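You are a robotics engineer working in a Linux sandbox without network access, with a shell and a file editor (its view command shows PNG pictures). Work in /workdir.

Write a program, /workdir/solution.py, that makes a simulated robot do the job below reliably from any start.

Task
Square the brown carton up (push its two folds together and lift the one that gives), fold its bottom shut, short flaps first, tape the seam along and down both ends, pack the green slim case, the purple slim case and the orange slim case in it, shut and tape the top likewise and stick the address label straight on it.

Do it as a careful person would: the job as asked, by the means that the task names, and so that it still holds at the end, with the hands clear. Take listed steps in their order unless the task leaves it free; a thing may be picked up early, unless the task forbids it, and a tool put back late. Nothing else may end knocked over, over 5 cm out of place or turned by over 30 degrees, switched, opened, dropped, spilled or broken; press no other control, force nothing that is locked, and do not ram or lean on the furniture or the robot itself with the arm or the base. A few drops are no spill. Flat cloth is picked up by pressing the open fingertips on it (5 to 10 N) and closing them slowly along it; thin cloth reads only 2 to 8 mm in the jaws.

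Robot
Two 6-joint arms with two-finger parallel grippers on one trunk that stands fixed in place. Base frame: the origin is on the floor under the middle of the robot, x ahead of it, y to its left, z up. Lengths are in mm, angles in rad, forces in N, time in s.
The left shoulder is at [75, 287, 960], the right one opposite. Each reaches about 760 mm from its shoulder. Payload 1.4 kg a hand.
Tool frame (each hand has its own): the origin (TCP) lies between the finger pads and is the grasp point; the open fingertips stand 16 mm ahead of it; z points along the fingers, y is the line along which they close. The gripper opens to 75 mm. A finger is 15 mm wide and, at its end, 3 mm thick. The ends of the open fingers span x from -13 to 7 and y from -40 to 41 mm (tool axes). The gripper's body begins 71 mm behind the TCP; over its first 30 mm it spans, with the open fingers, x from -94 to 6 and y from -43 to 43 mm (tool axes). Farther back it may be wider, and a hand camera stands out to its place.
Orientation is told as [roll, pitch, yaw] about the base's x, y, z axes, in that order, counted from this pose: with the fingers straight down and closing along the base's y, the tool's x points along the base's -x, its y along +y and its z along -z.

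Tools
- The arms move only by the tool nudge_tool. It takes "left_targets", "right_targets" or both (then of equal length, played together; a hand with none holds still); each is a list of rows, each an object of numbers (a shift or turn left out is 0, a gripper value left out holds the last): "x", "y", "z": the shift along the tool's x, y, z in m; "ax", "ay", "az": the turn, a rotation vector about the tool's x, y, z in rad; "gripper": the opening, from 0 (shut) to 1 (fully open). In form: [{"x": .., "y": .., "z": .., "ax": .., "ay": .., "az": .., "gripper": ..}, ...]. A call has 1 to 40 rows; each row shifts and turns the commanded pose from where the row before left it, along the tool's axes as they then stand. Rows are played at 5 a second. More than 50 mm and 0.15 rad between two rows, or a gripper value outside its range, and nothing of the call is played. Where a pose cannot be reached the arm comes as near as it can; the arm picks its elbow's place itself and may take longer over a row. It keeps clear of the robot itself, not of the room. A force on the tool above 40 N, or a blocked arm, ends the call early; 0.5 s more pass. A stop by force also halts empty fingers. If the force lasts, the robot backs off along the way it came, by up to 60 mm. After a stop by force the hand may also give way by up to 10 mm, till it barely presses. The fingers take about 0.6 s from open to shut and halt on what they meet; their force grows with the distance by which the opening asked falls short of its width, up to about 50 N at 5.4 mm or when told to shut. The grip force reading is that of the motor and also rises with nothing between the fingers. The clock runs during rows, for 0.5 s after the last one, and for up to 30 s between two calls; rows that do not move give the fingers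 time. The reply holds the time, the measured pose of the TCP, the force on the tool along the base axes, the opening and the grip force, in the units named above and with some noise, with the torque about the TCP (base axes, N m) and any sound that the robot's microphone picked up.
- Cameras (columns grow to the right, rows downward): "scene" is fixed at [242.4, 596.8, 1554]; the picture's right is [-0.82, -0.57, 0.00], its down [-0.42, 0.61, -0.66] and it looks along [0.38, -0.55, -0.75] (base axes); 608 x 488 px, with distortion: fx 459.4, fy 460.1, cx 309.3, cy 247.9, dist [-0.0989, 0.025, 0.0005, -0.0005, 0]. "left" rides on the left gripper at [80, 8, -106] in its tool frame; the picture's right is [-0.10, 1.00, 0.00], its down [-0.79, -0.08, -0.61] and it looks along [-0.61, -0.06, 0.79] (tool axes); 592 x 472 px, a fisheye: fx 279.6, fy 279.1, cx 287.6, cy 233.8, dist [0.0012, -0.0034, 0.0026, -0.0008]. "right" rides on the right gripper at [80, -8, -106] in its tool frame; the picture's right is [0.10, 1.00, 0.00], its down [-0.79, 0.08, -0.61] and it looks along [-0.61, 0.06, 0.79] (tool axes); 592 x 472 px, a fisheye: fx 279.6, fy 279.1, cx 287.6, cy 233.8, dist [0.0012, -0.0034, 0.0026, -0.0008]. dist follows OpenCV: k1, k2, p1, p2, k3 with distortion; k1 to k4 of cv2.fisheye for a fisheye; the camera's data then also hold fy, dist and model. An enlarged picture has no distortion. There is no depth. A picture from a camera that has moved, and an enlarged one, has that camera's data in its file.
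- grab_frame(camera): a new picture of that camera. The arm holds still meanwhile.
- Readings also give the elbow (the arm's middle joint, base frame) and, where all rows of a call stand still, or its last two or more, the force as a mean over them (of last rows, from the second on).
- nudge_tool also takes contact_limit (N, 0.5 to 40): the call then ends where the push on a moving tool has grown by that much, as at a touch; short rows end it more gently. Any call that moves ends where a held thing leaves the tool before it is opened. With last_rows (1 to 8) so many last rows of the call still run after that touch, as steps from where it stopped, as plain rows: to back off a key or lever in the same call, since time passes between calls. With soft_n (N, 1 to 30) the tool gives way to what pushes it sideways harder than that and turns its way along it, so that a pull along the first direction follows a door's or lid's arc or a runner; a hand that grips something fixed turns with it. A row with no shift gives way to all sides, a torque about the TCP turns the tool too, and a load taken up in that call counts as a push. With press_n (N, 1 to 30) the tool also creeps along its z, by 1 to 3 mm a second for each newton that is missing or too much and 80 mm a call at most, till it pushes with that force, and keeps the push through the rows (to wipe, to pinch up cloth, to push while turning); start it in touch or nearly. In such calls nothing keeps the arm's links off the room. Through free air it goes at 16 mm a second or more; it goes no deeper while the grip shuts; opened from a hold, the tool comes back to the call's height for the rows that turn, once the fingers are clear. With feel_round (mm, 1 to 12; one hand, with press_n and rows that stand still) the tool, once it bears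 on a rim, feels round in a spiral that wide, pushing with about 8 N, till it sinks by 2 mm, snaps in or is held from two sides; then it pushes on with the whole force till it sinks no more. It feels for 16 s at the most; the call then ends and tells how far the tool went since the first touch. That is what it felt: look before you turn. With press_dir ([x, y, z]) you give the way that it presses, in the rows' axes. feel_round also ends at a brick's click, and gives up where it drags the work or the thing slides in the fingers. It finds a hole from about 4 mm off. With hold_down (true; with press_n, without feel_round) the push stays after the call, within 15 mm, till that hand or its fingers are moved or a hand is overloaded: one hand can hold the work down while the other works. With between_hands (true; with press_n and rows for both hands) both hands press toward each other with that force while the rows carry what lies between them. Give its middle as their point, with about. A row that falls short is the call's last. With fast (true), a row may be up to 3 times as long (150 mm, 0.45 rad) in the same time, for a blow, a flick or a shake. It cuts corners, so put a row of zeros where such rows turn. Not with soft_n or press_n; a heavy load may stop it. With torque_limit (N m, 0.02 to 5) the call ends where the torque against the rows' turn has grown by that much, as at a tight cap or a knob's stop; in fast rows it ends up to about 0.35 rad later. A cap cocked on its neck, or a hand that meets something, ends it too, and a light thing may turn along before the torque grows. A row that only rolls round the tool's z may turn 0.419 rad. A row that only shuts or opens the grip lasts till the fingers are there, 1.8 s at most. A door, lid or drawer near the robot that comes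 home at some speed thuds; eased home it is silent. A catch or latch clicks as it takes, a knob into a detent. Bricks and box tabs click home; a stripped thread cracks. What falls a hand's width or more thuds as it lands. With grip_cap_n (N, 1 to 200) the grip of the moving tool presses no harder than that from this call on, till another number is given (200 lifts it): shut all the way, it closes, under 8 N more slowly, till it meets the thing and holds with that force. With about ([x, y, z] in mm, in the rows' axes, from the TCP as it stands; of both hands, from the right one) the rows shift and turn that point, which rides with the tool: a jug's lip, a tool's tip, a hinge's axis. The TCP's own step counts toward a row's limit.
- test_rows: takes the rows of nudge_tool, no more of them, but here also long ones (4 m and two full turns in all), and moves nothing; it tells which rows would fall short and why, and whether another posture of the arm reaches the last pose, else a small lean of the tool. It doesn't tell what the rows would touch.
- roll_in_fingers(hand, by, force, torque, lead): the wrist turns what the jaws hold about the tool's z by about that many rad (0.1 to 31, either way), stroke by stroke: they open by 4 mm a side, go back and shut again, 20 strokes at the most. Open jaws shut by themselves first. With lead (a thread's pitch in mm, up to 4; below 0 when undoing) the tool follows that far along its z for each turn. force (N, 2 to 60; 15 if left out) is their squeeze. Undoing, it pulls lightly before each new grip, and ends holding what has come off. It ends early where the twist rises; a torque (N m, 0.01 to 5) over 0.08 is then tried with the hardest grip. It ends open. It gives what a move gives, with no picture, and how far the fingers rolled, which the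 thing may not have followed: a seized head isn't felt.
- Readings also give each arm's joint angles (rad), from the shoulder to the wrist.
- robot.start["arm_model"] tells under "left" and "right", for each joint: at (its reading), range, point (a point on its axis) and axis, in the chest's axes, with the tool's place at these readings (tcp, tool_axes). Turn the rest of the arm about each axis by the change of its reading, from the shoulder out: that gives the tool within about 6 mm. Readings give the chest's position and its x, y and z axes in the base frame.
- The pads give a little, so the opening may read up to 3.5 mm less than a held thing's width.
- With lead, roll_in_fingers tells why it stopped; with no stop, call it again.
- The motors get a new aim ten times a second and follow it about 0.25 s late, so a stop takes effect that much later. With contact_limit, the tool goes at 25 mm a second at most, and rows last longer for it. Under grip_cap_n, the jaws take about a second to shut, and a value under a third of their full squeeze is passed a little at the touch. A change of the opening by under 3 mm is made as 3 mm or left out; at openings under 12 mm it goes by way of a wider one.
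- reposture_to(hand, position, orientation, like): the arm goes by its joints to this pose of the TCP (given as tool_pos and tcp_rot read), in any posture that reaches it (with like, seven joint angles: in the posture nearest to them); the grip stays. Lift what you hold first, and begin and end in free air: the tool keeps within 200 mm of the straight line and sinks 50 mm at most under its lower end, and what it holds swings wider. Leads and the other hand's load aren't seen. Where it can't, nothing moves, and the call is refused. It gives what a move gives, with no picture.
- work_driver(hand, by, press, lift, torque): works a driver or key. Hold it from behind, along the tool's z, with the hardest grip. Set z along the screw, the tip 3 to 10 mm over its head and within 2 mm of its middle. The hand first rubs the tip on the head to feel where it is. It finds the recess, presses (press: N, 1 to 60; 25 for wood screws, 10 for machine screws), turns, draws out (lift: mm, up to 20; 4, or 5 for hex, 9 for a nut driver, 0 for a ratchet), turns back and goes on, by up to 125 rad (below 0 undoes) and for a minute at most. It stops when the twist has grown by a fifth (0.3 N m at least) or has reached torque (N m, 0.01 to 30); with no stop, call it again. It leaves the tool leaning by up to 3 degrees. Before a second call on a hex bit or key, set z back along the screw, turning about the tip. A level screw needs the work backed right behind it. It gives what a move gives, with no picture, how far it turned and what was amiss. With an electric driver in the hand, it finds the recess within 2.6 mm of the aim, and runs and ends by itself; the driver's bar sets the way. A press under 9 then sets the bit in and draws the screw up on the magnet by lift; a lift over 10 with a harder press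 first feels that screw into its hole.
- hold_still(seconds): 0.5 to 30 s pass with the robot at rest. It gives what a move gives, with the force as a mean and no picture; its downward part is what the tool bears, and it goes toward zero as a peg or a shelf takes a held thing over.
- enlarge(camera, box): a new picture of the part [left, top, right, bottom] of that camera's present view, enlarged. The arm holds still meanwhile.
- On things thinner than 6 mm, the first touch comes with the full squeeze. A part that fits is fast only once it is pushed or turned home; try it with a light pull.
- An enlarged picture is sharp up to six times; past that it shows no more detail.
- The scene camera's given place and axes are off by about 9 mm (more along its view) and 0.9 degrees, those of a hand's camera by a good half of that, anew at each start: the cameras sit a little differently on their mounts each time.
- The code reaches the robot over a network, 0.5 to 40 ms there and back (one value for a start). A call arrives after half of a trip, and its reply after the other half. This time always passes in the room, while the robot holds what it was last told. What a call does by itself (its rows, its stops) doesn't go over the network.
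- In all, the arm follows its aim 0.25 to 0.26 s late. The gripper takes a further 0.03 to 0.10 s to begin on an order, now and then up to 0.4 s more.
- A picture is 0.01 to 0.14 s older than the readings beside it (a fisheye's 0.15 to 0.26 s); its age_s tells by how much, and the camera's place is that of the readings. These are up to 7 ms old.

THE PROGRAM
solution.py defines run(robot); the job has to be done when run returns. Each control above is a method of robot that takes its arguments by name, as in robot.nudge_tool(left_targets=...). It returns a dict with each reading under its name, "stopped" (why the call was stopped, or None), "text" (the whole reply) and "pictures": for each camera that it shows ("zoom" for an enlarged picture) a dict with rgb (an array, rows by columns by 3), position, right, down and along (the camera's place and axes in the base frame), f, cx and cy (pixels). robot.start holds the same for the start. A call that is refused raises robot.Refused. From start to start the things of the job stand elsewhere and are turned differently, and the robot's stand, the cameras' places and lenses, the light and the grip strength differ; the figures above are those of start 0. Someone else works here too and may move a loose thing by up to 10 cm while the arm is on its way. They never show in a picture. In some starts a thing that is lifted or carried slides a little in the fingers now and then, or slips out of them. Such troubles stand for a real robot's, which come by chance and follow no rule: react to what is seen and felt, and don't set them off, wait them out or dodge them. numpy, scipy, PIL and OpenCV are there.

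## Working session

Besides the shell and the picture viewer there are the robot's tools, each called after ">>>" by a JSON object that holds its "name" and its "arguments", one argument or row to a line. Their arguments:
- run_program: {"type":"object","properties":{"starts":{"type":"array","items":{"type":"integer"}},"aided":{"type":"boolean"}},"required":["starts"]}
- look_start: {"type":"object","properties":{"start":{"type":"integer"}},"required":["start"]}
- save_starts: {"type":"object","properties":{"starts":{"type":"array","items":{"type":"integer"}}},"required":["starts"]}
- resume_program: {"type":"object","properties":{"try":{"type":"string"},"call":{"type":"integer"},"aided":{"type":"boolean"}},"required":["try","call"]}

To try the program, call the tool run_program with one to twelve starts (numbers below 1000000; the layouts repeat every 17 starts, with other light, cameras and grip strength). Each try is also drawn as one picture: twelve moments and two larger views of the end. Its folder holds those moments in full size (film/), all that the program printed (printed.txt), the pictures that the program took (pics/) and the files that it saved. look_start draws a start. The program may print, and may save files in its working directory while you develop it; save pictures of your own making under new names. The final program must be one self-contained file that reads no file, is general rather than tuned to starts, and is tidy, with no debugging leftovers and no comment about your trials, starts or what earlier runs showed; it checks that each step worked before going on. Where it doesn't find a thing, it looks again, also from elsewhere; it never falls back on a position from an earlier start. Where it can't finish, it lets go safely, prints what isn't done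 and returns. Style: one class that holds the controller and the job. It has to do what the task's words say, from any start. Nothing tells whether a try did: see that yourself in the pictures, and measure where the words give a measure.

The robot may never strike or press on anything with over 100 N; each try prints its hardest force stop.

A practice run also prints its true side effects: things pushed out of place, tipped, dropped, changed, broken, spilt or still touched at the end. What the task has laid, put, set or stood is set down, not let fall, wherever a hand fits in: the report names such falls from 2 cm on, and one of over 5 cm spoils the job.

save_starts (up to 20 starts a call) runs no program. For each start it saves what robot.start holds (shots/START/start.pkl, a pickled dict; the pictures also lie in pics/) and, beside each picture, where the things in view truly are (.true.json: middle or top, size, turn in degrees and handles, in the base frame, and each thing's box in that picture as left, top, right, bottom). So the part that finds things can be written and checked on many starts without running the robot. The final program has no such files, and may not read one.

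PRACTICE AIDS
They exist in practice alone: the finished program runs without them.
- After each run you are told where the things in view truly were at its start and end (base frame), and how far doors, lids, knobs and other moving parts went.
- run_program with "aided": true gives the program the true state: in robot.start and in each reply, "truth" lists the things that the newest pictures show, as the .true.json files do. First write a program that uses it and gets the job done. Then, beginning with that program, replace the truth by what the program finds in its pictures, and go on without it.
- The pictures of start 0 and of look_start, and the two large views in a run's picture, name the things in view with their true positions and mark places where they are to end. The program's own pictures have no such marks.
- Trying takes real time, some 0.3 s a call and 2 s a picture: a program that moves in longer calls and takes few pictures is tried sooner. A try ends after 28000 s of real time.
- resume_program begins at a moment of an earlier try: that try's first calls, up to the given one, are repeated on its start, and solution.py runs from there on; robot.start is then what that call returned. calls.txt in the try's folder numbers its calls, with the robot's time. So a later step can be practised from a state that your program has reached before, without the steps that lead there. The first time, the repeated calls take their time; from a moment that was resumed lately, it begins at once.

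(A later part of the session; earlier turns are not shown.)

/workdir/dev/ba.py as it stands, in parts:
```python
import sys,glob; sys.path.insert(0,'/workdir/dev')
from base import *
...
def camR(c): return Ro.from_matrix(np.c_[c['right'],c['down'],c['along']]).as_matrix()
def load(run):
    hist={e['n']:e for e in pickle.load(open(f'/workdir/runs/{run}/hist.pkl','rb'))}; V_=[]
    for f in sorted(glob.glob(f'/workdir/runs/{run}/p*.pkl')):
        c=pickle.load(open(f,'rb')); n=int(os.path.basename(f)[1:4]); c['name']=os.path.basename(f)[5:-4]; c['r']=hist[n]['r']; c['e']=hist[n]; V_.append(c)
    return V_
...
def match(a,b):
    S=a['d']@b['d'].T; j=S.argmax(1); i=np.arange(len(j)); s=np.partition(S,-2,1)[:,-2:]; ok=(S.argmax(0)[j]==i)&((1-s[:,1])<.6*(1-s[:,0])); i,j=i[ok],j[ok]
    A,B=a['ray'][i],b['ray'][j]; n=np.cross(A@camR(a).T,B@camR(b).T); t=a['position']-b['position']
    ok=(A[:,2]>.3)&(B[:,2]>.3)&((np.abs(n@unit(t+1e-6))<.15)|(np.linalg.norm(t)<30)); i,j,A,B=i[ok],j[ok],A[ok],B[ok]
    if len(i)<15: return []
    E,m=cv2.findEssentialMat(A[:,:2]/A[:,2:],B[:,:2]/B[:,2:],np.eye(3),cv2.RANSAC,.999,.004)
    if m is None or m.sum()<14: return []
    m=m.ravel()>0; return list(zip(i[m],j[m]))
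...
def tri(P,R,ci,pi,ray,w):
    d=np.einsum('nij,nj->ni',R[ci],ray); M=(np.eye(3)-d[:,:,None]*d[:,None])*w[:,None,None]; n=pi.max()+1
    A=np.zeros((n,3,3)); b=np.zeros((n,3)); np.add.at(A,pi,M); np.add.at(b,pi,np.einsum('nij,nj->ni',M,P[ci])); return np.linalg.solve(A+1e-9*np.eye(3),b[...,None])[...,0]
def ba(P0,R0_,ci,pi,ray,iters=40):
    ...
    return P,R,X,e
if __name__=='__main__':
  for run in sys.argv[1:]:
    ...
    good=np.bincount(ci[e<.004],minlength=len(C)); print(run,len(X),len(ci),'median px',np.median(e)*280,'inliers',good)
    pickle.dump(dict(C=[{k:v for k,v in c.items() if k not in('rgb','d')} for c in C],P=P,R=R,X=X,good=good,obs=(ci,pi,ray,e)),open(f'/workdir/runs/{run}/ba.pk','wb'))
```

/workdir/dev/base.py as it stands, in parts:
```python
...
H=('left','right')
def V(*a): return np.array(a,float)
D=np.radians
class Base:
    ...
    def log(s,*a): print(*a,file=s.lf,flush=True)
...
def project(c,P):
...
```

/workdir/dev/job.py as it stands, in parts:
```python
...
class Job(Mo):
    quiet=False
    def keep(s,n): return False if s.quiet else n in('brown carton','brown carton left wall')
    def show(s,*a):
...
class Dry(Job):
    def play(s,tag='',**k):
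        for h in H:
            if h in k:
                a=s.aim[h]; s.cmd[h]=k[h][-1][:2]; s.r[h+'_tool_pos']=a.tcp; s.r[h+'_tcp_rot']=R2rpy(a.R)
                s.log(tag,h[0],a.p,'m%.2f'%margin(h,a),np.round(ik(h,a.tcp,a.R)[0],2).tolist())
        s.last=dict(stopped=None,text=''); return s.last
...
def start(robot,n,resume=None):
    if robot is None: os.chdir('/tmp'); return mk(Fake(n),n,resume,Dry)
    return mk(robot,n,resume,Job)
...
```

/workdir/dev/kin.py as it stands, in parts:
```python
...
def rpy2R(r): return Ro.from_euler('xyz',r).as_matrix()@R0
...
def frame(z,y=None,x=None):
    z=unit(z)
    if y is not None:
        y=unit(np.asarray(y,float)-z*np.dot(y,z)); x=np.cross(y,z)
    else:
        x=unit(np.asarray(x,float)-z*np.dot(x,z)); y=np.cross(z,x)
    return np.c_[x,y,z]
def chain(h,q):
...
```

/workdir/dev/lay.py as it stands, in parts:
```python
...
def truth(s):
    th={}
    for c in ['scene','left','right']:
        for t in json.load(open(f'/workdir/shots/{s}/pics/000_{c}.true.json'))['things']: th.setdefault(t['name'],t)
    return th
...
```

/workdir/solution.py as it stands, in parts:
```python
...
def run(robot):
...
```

```bash
cd /workdir && cat > dev/fitcal.py <<'E'
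import sys; sys.path.insert(0,'/workdir/dev')
from ba import *
from scipy.optimize import least_squares
np.set_printoptions(precision=2,suppress=True)
def grav(h,q):
    P,A,p,R=chain(h,q); M=[(1.2,(P[1]+P[2])/2,2),(1.0,(P[2]+P[3])/2,3),(.4,(P[3]+P[4])/2,4),(.4,P[4],5),(.7,p+R@V(-35,0,-95),6)]
    return np.array([sum(A[j]@np.cross((c-P[j])/1000,V(0,0,-9.81*m)) for m,c,k in M if j<k) for j in range(6)])
def go(run,terms,show=False):
    d=pickle.load(open(f'/workdir/runs/{run}/ba.pk','rb')); C=d['C']; idx=[i for i,c in enumerate(C) if c['name'] in H]
    for i in idx:
        c=C[i]; h=c['name']; p,R=np.array(c['r'][h+'_tool_pos']),rpy2R(c['r'][h+'_tcp_rot']); c['q']=ik(h,p,R)[0]; c['m']=R.T@(c['position']-p),R.T@camR(c); c['g']=grav(h,c['q']); c['lead']=np.sign(c['e']['lead'][h])
    F=dict(off=lambda c:np.ones(6),grav=lambda c:c['g'],sg=lambda c:np.tanh(c['g']/.05),dir=lambda c:c['lead'],lin=lambda c:c['q']-V(0,0,2,0,1.57,0),sin=lambda c:np.sin(c['q']),cos=lambda c:np.cos(c['q']),s2=lambda c:np.sin(2*c['q']),c2=lambda c:np.cos(2*c['q']))
    n=6+6*len(terms)
    def res(x,raw=False):
        G=Ro.from_rotvec(x[3:6]).as_matrix(); o=[]
        for i in idx:
            c=C[i]; h=c['name']; y=x[7+n*H.index(h):][:n]
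            p,R=fk(h,c['q']+sum(y[6+6*k:12+6*k]*F[t](c) for k,t in enumerate(terms)))
            P=(1+x[6])*G@(d['P'][i]-V(350,0,1000))+V(350,0,1000)+x[:3]*100; Rt=G@d['R'][i]
            o.append(np.r_[P-p-R@(c['m'][0]+y[:3]*100),np.degrees(rv(Rt@(R@Ro.from_rotvec(y[3:6]).as_matrix()@c['m'][1]).T))])
        o=np.array(o)
        return o if raw else np.r_[(o*[1,1,1,5,5,5]).ravel(),x*np.r_[[1]*7,([20]*3+[100]*3+[15]*(n-6))*2]]
    s=least_squares(res,np.zeros(7+2*n),method='lm'); o=res(s.x,True)
    print(run[-6:],terms,'rms',np.sqrt((o**2).mean(0)))
    if show:
        print(' gauge',s.x[:3]*100,np.degrees(s.x[3:6]),s.x[6])
        for k,h in enumerate(H):
            y=s.x[7+n*k:][:n]; print(' ',h,'mount',y[:3]*100,np.degrees(y[3:6]))
            for j,t in enumerate(terms): print('    ',t,np.degrees(y[6+6*j:12+6*j]))
    return s,o
if __name__=='__main__':
  for run in('065_start4','065_start7'):
    go(run,['off'],True); go(run,['off','grav'],True); go(run,['off','grav','sg']); go(run,['off','grav','dir']); go(run,['off','grav','lin']);  go(run,['off','grav','sin','cos']); 
E
time timeout 570 python3 dev/fitcal.py
```

```text
start4 ['off'] rms [0.93 1.33 0.98 0.22 0.24 0.21]
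 gauge [-0.97  2.02 -2.1 ] [0.22 0.32 0.22] -0.006427997250824778
  left mount [1.45 1.76 2.79] [ 0.02 -0.32 -0.07]
     off [ 0.67 -0.01 -0.41  1.03  2.63  1.23]
  right mount [2.98 9.54 2.66] [-0.57 -0.06 -0.3 ]
     off [ 0.04  0.13  0.26  0.09 -0.53 -1.56]
start4 ['off', 'grav'] rms [0.77 1.22 0.93 0.17 0.19 0.17]
 gauge [-1.29  2.17 -3.96] [0.18 0.66 0.26] -0.007055906275019024
  left mount [1.64 1.63 3.22] [-0.01 -0.26 -0.07]
     off [ 0.6  -0.22  0.4   0.58  2.54  1.24]
     grav [ 0.    0.06 -0.12  0.59  1.22  2.37]
  right mount [3.04 9.41 3.11] [-0.56 -0.01 -0.3 ]
     off [ 0.04  0.16  0.17 -0.22 -0.68 -1.46]
     grav [0.   0.02 0.02 0.45 0.69 2.64]
start4 ['off', 'grav', 'sg'] rms [0.77 1.21 0.94 0.16 0.19 0.17]
start4 ['off', 'grav', 'dir'] rms [0.57 0.94 0.86 0.1  0.13 0.14]
start4 ['off', 'grav', 'lin'] rms [0.73 1.21 0.91 0.16 0.18 0.16]
start4 ['off', 'grav', 'sin', 'cos'] rms [0.7  1.19 0.89 0.16 0.18 0.16]
start7 ['off'] rms [0.93 0.98 0.99 0.25 0.27 0.23]
 gauge [-5.54 -4.12 -7.32] [-0.1   2.14 -0.07] -0.005412557611588514
  left mount [-3.29 -0.57  0.59] [-0.14 -0.34 -0.03]
     off [ 0.48  0.14  0.93  1.15 -0.31  2.18]
  right mount [-1.07  1.83  1.09] [-0.49 -0.22 -0.01]
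     off [-0.91  0.31  1.37  1.62 -0.93  1.22]
start7 ['off', 'grav'] rms [0.76 0.86 0.85 0.18 0.2  0.18]
 gauge [-5.87 -4.04 -9.39] [-0.16  2.55 -0.02] -0.006020914824662932
  left mount [-3.11 -0.68  1.01] [-0.16 -0.27 -0.02]
     off [ 0.41 -0.05  1.8   0.64 -0.4   2.22]
     grav [ 0.    0.06 -0.13  0.62  1.22  1.47]
  right mount [-0.96  1.73  1.56] [-0.48 -0.12 -0.  ]
     off [-0.94  0.22  1.26  1.42 -1.18  1.32]
     grav [0.   0.04 0.02 0.43 1.65 5.05]
start7 ['off', 'grav', 'sg'] rms [0.74 0.85 0.85 0.18 0.2  0.18]
start7 ['off', 'grav', 'dir'] rms [0.62 0.57 0.76 0.11 0.13 0.15]
start7 ['off', 'grav', 'lin'] rms [0.64 0.8  0.79 0.17 0.18 0.17]
start7 ['off', 'grav', 'sin', 'cos'] rms [0.66 0.8  0.71 0.17 0.18 0.16]
real	0m33.381s
user	0m33.337s
sys	0m0.107s
```

```bash
cd /workdir
cat > dev/cal2.py <<'E'
import sys,time; sys.path.insert(0,'/workdir/dev')
from ba import *
from fitcal import grav
np.set_printoptions(precision=2,suppress=True)
def prep(run):
    d=pickle.load(open(f'/workdir/runs/{run}/ba.pk','rb')); C=d['C']
    for c in C:
        h=c['name']
        if h in H:
            p,R=np.array(c['r'][h+'_tool_pos']),rpy2R(c['r'][h+'_tcp_rot']); c['q']=ik(h,p,R)[0]; c['m']=R.T@(c['position']-p),R.T@camR(c); c['g']=grav(h,c['q']); c['lag']=ik(h,*c['e']['cmd'][h])[0]-c['q']
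    return d
CG=D(V(0,.04,0,.5,1.2,2.5)); KA=V(0,0,0,0,0,0)
def solve(d,use,free=(),x0=None,CG=CG,KA=KA):
    C=d['C']; ci,pi,ray,e=d['obs']; k=np.isin(ci,use); k&=np.bincount(pi[k&(e<.01)],minlength=pi.max()+1)[pi]>=3; k&=e<.01; ci,ray=ci[k],ray[k]; pi=np.unique(pi[k],return_inverse=True)[1]
    sig=np.r_[([.03]*6+[4]*3+[.006]*3)*2,[7]*3+[.01]*3,[.01*('f' in free)]*3,[.2*('ka' in free)]*6,[.02*('cg' in free)]*6,[.01*('pp' in free)]*6]; act=np.flatnonzero(sig)
    cam=np.array([H.index(c['name']) if c['name'] in H else 2 for c in C]); th=np.arccos(ray[:,2])
    def poses(x):
        P=np.zeros((len(C),3)); R=np.zeros((len(C),3,3))
        for i in use:
            c=C[i]; h=c['name']
            if h in H:
                y=x[12*H.index(h):]; p,Q=fk(h,c['q']+y[:6]+(CG+x[39:45])*c['g']-(KA+x[33:39])*c['lag']); P[i]=p+Q@(c['m'][0]+y[6:9]); R[i]=Q@Ro.from_rotvec(y[9:12]).as_matrix()@c['m'][1]
            else: P[i]=c['position']+x[24:27]; R[i]=Ro.from_rotvec(x[27:30]).as_matrix()@camR(c)
        return P,R
    def res(x,w):
        P,R=poses(x); t=th*(1+x[30:33][cam[ci]]); r=np.c_[ray[:,:2]*(np.sin(t)/np.sin(th))[:,None],np.cos(t)]
        X=tri(P,R,ci,pi,r,w**2); g=X[pi]-P[ci]; L=np.linalg.norm(g,axis=1)
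        return g/L[:,None]-np.einsum('nij,nj->ni',R[ci],r),X,L
    x=np.zeros(len(sig)); w=np.ones(len(ci))
    for it in range(12):
        r,X,L=res(x,w); e=np.linalg.norm(r,axis=1); sc=max(.03*.6**it,.003); w=1/np.sqrt(1+(e/sc)**2); r0=res(x,w)[0]
        J=np.array([((res(x+np.eye(len(x))[j]*sig[j]*1e-3,w)[0]-r0)*w[:,None]).ravel()*1e3 for j in act]).T/sc/5
        x[act]-=sig[act]*np.linalg.solve(J.T@J+np.eye(len(act)),J.T@(r0*w[:,None]).ravel()/sc/5+x[act]/sig[act])
    return x,poses,np.median(e)*280,X,np.bincount(pi)
if __name__=='__main__':
  for run in('065_start4','065_start7'):
    d=prep(run); C=d['C']
    for free in((),('f','ka','cg')):
        t=time.time(); x,poses,e,X,n=solve(d,list(range(len(C))),free); print(run,free,'px %.3f'%e,'t',int(time.time()-t))
        for k in(0,12): print('  off',np.degrees(x[k:k+6]),x[k+6:k+9],np.degrees(x[k+9:k+12]))
        print('  scene',x[24:27],np.degrees(x[27:30]),'f',x[30:33]*100,'ka',x[33:39],'cg',np.degrees(x[39:45]+CG))
        T={t['name']:t for c in C for t in c['truth']}
        for nm,hw in(('address label',(35,50)),('brown carton back wall',(80,130)),('brown carton left wall',(80,130))):
            t=T[nm]; G=Rz(D(T['brown carton' if 'wall' in nm else nm]['yaw'])); Y=(X-t['centre'])@G; k=(abs(Y[:,0])<hw[0])&(abs(Y[:,1])<hw[1])&(abs(Y[:,2])<12)&(n>4); print('  ',nm,k.sum(),np.percentile(Y[k,2],[25,50,75]) if k.any() else '')
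E
timeout 570 python3 dev/cal2.py
```

```text
065_start4 () px 0.962 t 4
  off [ 1.05  0.35  0.13 -0.18  2.57  1.28] [1.87 1.89 3.92] [ 0.04 -0.31 -0.08]
  off [-0.31 -0.37  0.85 -0.14 -0.79 -1.54] [ 3.46 10.21  3.24] [-0.47 -0.01 -0.22]
  scene [ 1.12 -1.5  -8.57] [0.51 0.46 0.11] f [0. 0. 0.] ka [0. 0. 0. 0. 0. 0.] cg [0.   0.04 0.   0.5  1.2  2.5 ]
   address label 77 [-7.   -6.1  -4.95]
   brown carton back wall 0 
   brown carton left wall 2 [-2.78 -2.68 -2.58]
065_start4 ('f', 'ka', 'cg') px 0.562 t 6
  off [ 0.7   0.41 -0.53  0.37  2.44  1.32] [2.45 2.   1.93] [ 0.08 -0.26 -0.09]
  off [-0.09  0.08 -0.08  0.13 -0.7  -1.64] [3.99 9.42 1.33] [-0.58  0.02 -0.22]
  scene [ 0.33  1.9  -6.  ] [0.47 0.44 0.35] f [-0.38 -0.33 -0.74] ka [ 0.35  0.06 -0.01  0.1   0.15  0.19] cg [0.   0.05 0.05 0.29 0.73 0.95]
   address label 83 [-6.76 -5.89 -4.33]
   brown carton back wall 0 
   brown carton left wall 3 [-1.73 -1.59 -1.24]
065_start7 () px 1.051 t 5
  off [ 0.6   0.36  0.87  0.57 -0.32  2.05] [-2.81  0.71  3.37] [ 0.02 -0.35 -0.1 ]
  off [-0.98  0.37  1.23  1.32 -1.02  1.44] [-0.22  2.67  1.05] [-0.38 -0.15  0.03]
  scene [ 0.66 -7.97 -4.38] [-0.48  0.18 -0.43] f [0. 0. 0.] ka [0. 0. 0. 0. 0. 0.] cg [0.   0.04 0.   0.5  1.2  2.5 ]
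   address label 57 [-9.54 -8.42 -6.25]
   brown carton back wall 0 
   brown carton left wall 2 [-11.15 -10.61 -10.07]
065_start7 ('f', 'ka', 'cg') px 0.670 t 7
  off [ 0.24  0.52  0.41  1.02 -0.38  2.12] [-0.49  0.04 -1.77] [-0.04 -0.32 -0.09]
  off [-0.78  0.66  0.61  1.63 -1.01  1.32] [-0.85  1.83  1.24] [-0.52 -0.17  0.03]
  scene [-0.31 -3.64 -0.47] [-0.52  0.17 -0.2 ] f [-0.7  -0.04 -0.62] ka [0.51 0.06 0.   0.09 0.18 0.22] cg [0.   0.05 0.02 0.25 0.54 2.1 ]
   address label 59 [-9.66 -8.46 -6.84]
   brown carton back wall 0 
   brown carton left wall 1 [-8.33 -8.33 -8.33]
```

```bash
cd /workdir
cat > /tmp/col.py <<'E'
import sys; sys.path.insert(0,'/workdir/dev')
from base import *
from lay import truth
np.set_printoptions(precision=2,suppress=True)
S={}
for s in range(17):
    d=pickle.load(open(f'/workdir/shots/{s}/start.pkl','rb')); T=truth(s)
    for cam,c in d['pictures'].items():
        L=np.log(cv2.GaussianBlur(c['rgb'].astype(np.float32),(0,0),1)+4); ab=np.stack([L[...,0]-L[...,1],L[...,1]-L[...,2]],-1); k=L[...,1]>np.log(70)
        w=np.median(ab[k],0)
        for _ in range(5): w=np.median(ab[k&(np.linalg.norm(ab-w,axis=2)<.12)],0)
        br=np.median(L[...,1][k&(np.linalg.norm(ab-w,axis=2)<.12)]); S.setdefault('wb',[]).append([*w,np.exp(br)])
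        seen={t['name'] for t in json.load(open(f'/workdir/shots/{s}/pics/000_{cam}.true.json'))['things']}
        for n,t in T.items():
            if n in seen and 'centre' in t and (n.endswith('case') or n in('address label','brown carton left wall','brown carton back top flap')):
                u=project(c,[V(*t['centre'])+V(0,0,19*n.endswith('case'))])[0].astype(int)
                if 0<=u[0]<590 and 0<=u[1]<470: S.setdefault(n[:9],[]).append([*(ab[u[1],u[0]]-w),np.exp(L[u[1],u[0],1]-br)])
for n,v in S.items(): v=np.array(v); print(n,len(v),*np.percentile(v,[3,15,50,85,97],axis=0).T)
o=[]
for f in('065_start4/p023_left','065_start4/p070_right','064_start4/p217_right','063_start4/p170_scene','063_start4/p179_top','065_start7/p023_left'):
    c=pickle.load(open(f'/workdir/runs/{f}.pkl','rb')); L=np.log(cv2.GaussianBlur(c['rgb'].astype(np.float32),(0,0),.7)+4); ab=np.stack([L[...,0]-L[...,1],L[...,1]-L[...,2]],-1); k=L[...,1]>np.log(70); w=np.median(ab[k],0)
    for _ in range(5): w=np.median(ab[k&(np.linalg.norm(ab-w,axis=2)<.12)],0)
    ab-=w; im=np.zeros((400,400,3),np.uint8); m=L.max(2)>np.log(30); x=np.clip((ab[m]+.9)*140,0,399).astype(int); im[399-x[:,1],x[:,0]]=np.minimum(c['rgb'][m][:,::-1]*1.3,255)
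    for g in(0,.5,1,1.5): cv2.line(im,(int((g+.9)*140),0),(int((g+.9)*140),399),(70,70,70)); cv2.line(im,(0,399-int((g+.9)*140)),(399,399-int((g+.9)*140)),(70,70,70))
    o.append(im); print(f,w)
cv2.imwrite('/workdir/dev/a.png',np.vstack([np.hstack(o[:3]),np.hstack(o[3:])]))
E
python3 /tmp/col.py; cat dev/clear.py | head -30
```

```text
wb 51 [-0.02  0.    0.03  0.06  0.12] [0.02 0.04 0.06 0.1  0.11] [124.41 132.41 151.94 164.05 179.38]
green sli 51 [-0.46 -0.44 -0.39 -0.3   0.01] [-0.02  0.19  0.24  0.28  0.29] [0.21 0.33 0.4  0.51 0.59]
purple sl 51 [-0.01  0.02  0.25  0.27  0.28] [-0.54 -0.53 -0.5  -0.03  0.01] [0.19 0.29 0.36 0.46 1.03]
orange sl 51 [-0.01  0.02  0.6   0.64  0.67] [-0.03 -0.    0.63  0.74  0.79] [0.26 0.33 0.58 0.7  0.83]
address l 51 [-0.04 -0.02 -0.    0.02  0.05] [-0.06 -0.03 -0.01  0.    0.05] [0.21 0.26 1.13 1.63 1.76]
brown car 102 [0.01 0.1  0.19 0.2  0.21] [-0.01  0.06  0.3   0.31  0.32] [0.24 0.28 0.87 1.02 1.06]
065_start4/p023_left [0.03 0.07]
065_start4/p070_right [0.13 0.11]
064_start4/p217_right [0.13 0.1 ]
063_start4/p170_scene [0.04 0.06]
063_start4/p179_top [0.14 0.11]
065_start7/p023_left [0.11 0.11]
from mo import *
def hand_points(h,w):
    P=[]
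    for z,x0,t in((16,-5,2),(6,-14,4),(-4,-23,5.5),(-12,-31,7),(-22,-40,11),(-33,-50,16),(-44,-70,21),(-51,-95,24),(-64,-95,26)):
        for x in np.linspace(x0,7,2+int((7-x0)/12)):
            for sd in(1,-1): P+=[(x,sd*(w/2+.1),z),(x,sd*(w/2+t),z)]
    P+=[(x,y,z) for x in np.linspace(-97,7,8) for y in np.linspace(-44,44,8) for z in(-70,-90)]
    P+=[(-46+29*np.cos(a),29*np.sin(a),z) for a in np.arange(0,6.28,.5) for z in(-105,-125,-145,-170,-195)]
    P+=[(x,8*SG[h],-126) for x in range(-15,75,10)]+[(85+a,8*SG[h]+y,-126+c) for a,c in((16,0),(-16,0),(0,16),(0,-16)) for y in(-12,12)]
    return np.array(P,float)
def world(h,a,w): return hand_points(h,w)@a.R.T+a.tcp
def boxd(P,c,R,half):
    q=np.abs((P-c)@R)-half; return np.linalg.norm(np.maximum(q,0),axis=1)+np.minimum(q.max(1),0)
def carton(c,R,up=(0,0,0,0),dn=(0,0,0,0)):
    """panels; R columns: seam dir, across, axis up. flap angles: +u,-u (short), +v,-v (long)"""
    out={}
    for i,(n,ax,d,hh,wd,fw) in enumerate((('u+',V(1,0,0),110,47,85,79),('u-',V(-1,0,0),110,47,85,79),('v+',V(0,1,0),86,50.5,110,104),('v-',V(0,-1,0),86,50.5,110,104))):
        t=np.cross(UP,ax); out[n]=(c+R@ax*d,R@np.c_[ax,t,UP],V(1.8,wd,hh))
        for sg,A,nm in((1,up,'^'),(-1,dn,'_')):
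            a=D(A[i]); dr=sg*UP*np.cos(a)-ax*np.sin(a); out[n+nm]=(c+R@(ax*d+sg*UP*hh+dr*43),R@np.c_[np.cross(t,dr),t,dr],V(1.8,fw,43))
    return out
def gaps(h,a,w,panels,lim=12):
    P=world(h,a,w); o=[]
    for n,bx in panels.items():
        d=boxd(P,*bx); i=d.argmin()
        if d[i]<lim: o.append('%s %.0f@%s'%(n,d[i],hand_points(h,w)[i].astype(int).tolist()))
    if P[:,2].min()<745: o.append('table %.0f'%(P[:,2].min()-740))
    return o
```

View /workdir/dev/a.png

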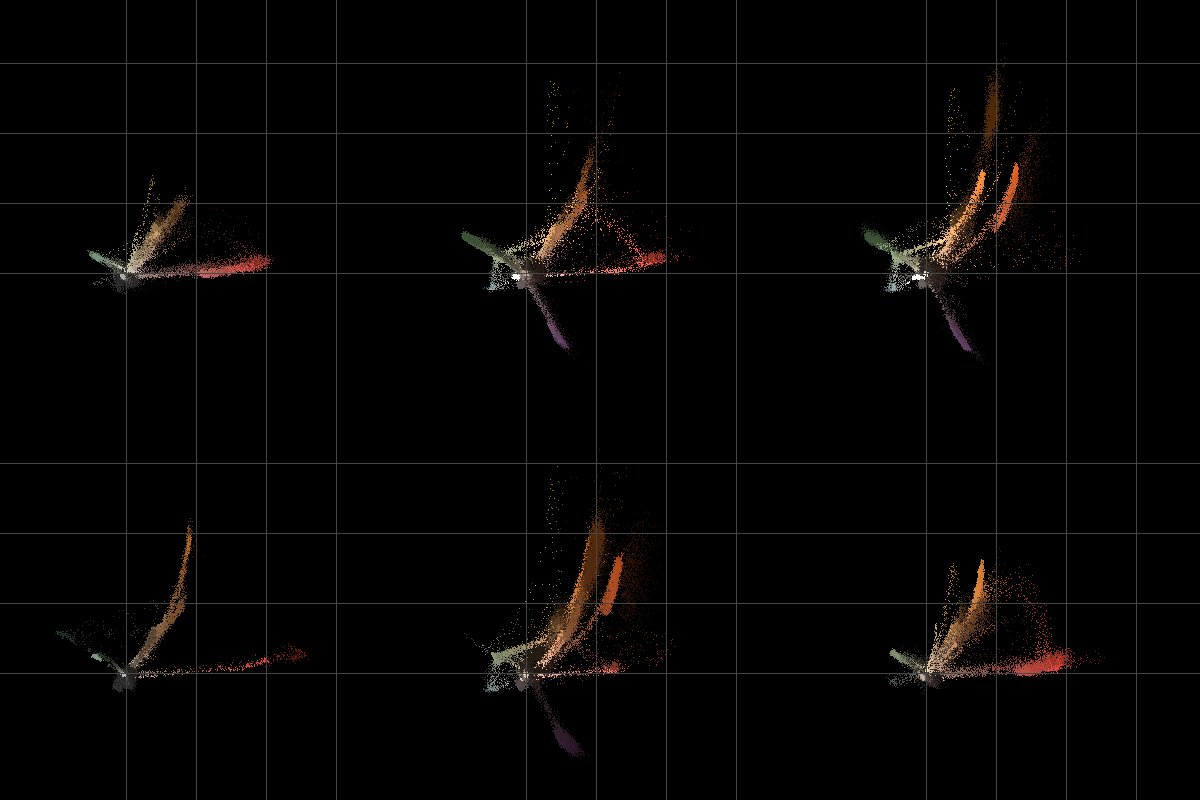

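```bash
cd /workdir; ls dev runs | head -120
```

```text
dev:
__pycache__
a.png
ba.py
base.py
cal2.py
clear.py
fitcal.py
fitk.py
job.py
kin.py
kin0.py
l.sh
last.sh
lay.py
m0.png
m1.png
m2.png
mo.py
mont.py
rect.py
s1.py
s2.py
s3.py
s4.py
s4a.py
s5.py
tab.py

runs:
002_start1
003_start0
004_start0
005_start4
006_start4
007_start4
008_start4
009_start4
010_start4
011_start4
012_start4
013_start4
014_start4
015_start4
016_start4
017_start4
018_start4
019_start4
020_start4
021_start4
022_start4
023_start0
023_start11
024_start4
025_start4
026_start4
027_start4
028_start4
029_start4
030_start4
031_start4
032_start4
033_start4
034_start6
035_start6
036_start4
037_start4
038_start4
039_start4
040_start4
041_start4
042_start4
043_start4
044_start4
045_start4
046_start4
047_start4
048_start4
049_start4
050_start4
051_start4
052_start4
053_start4
054_start4
055_start4
056_start4
057_start4
058_start4
059_start4
060_start4
061_start4
062_start4
063_start4
064_start4
065_start4
065_start7
```

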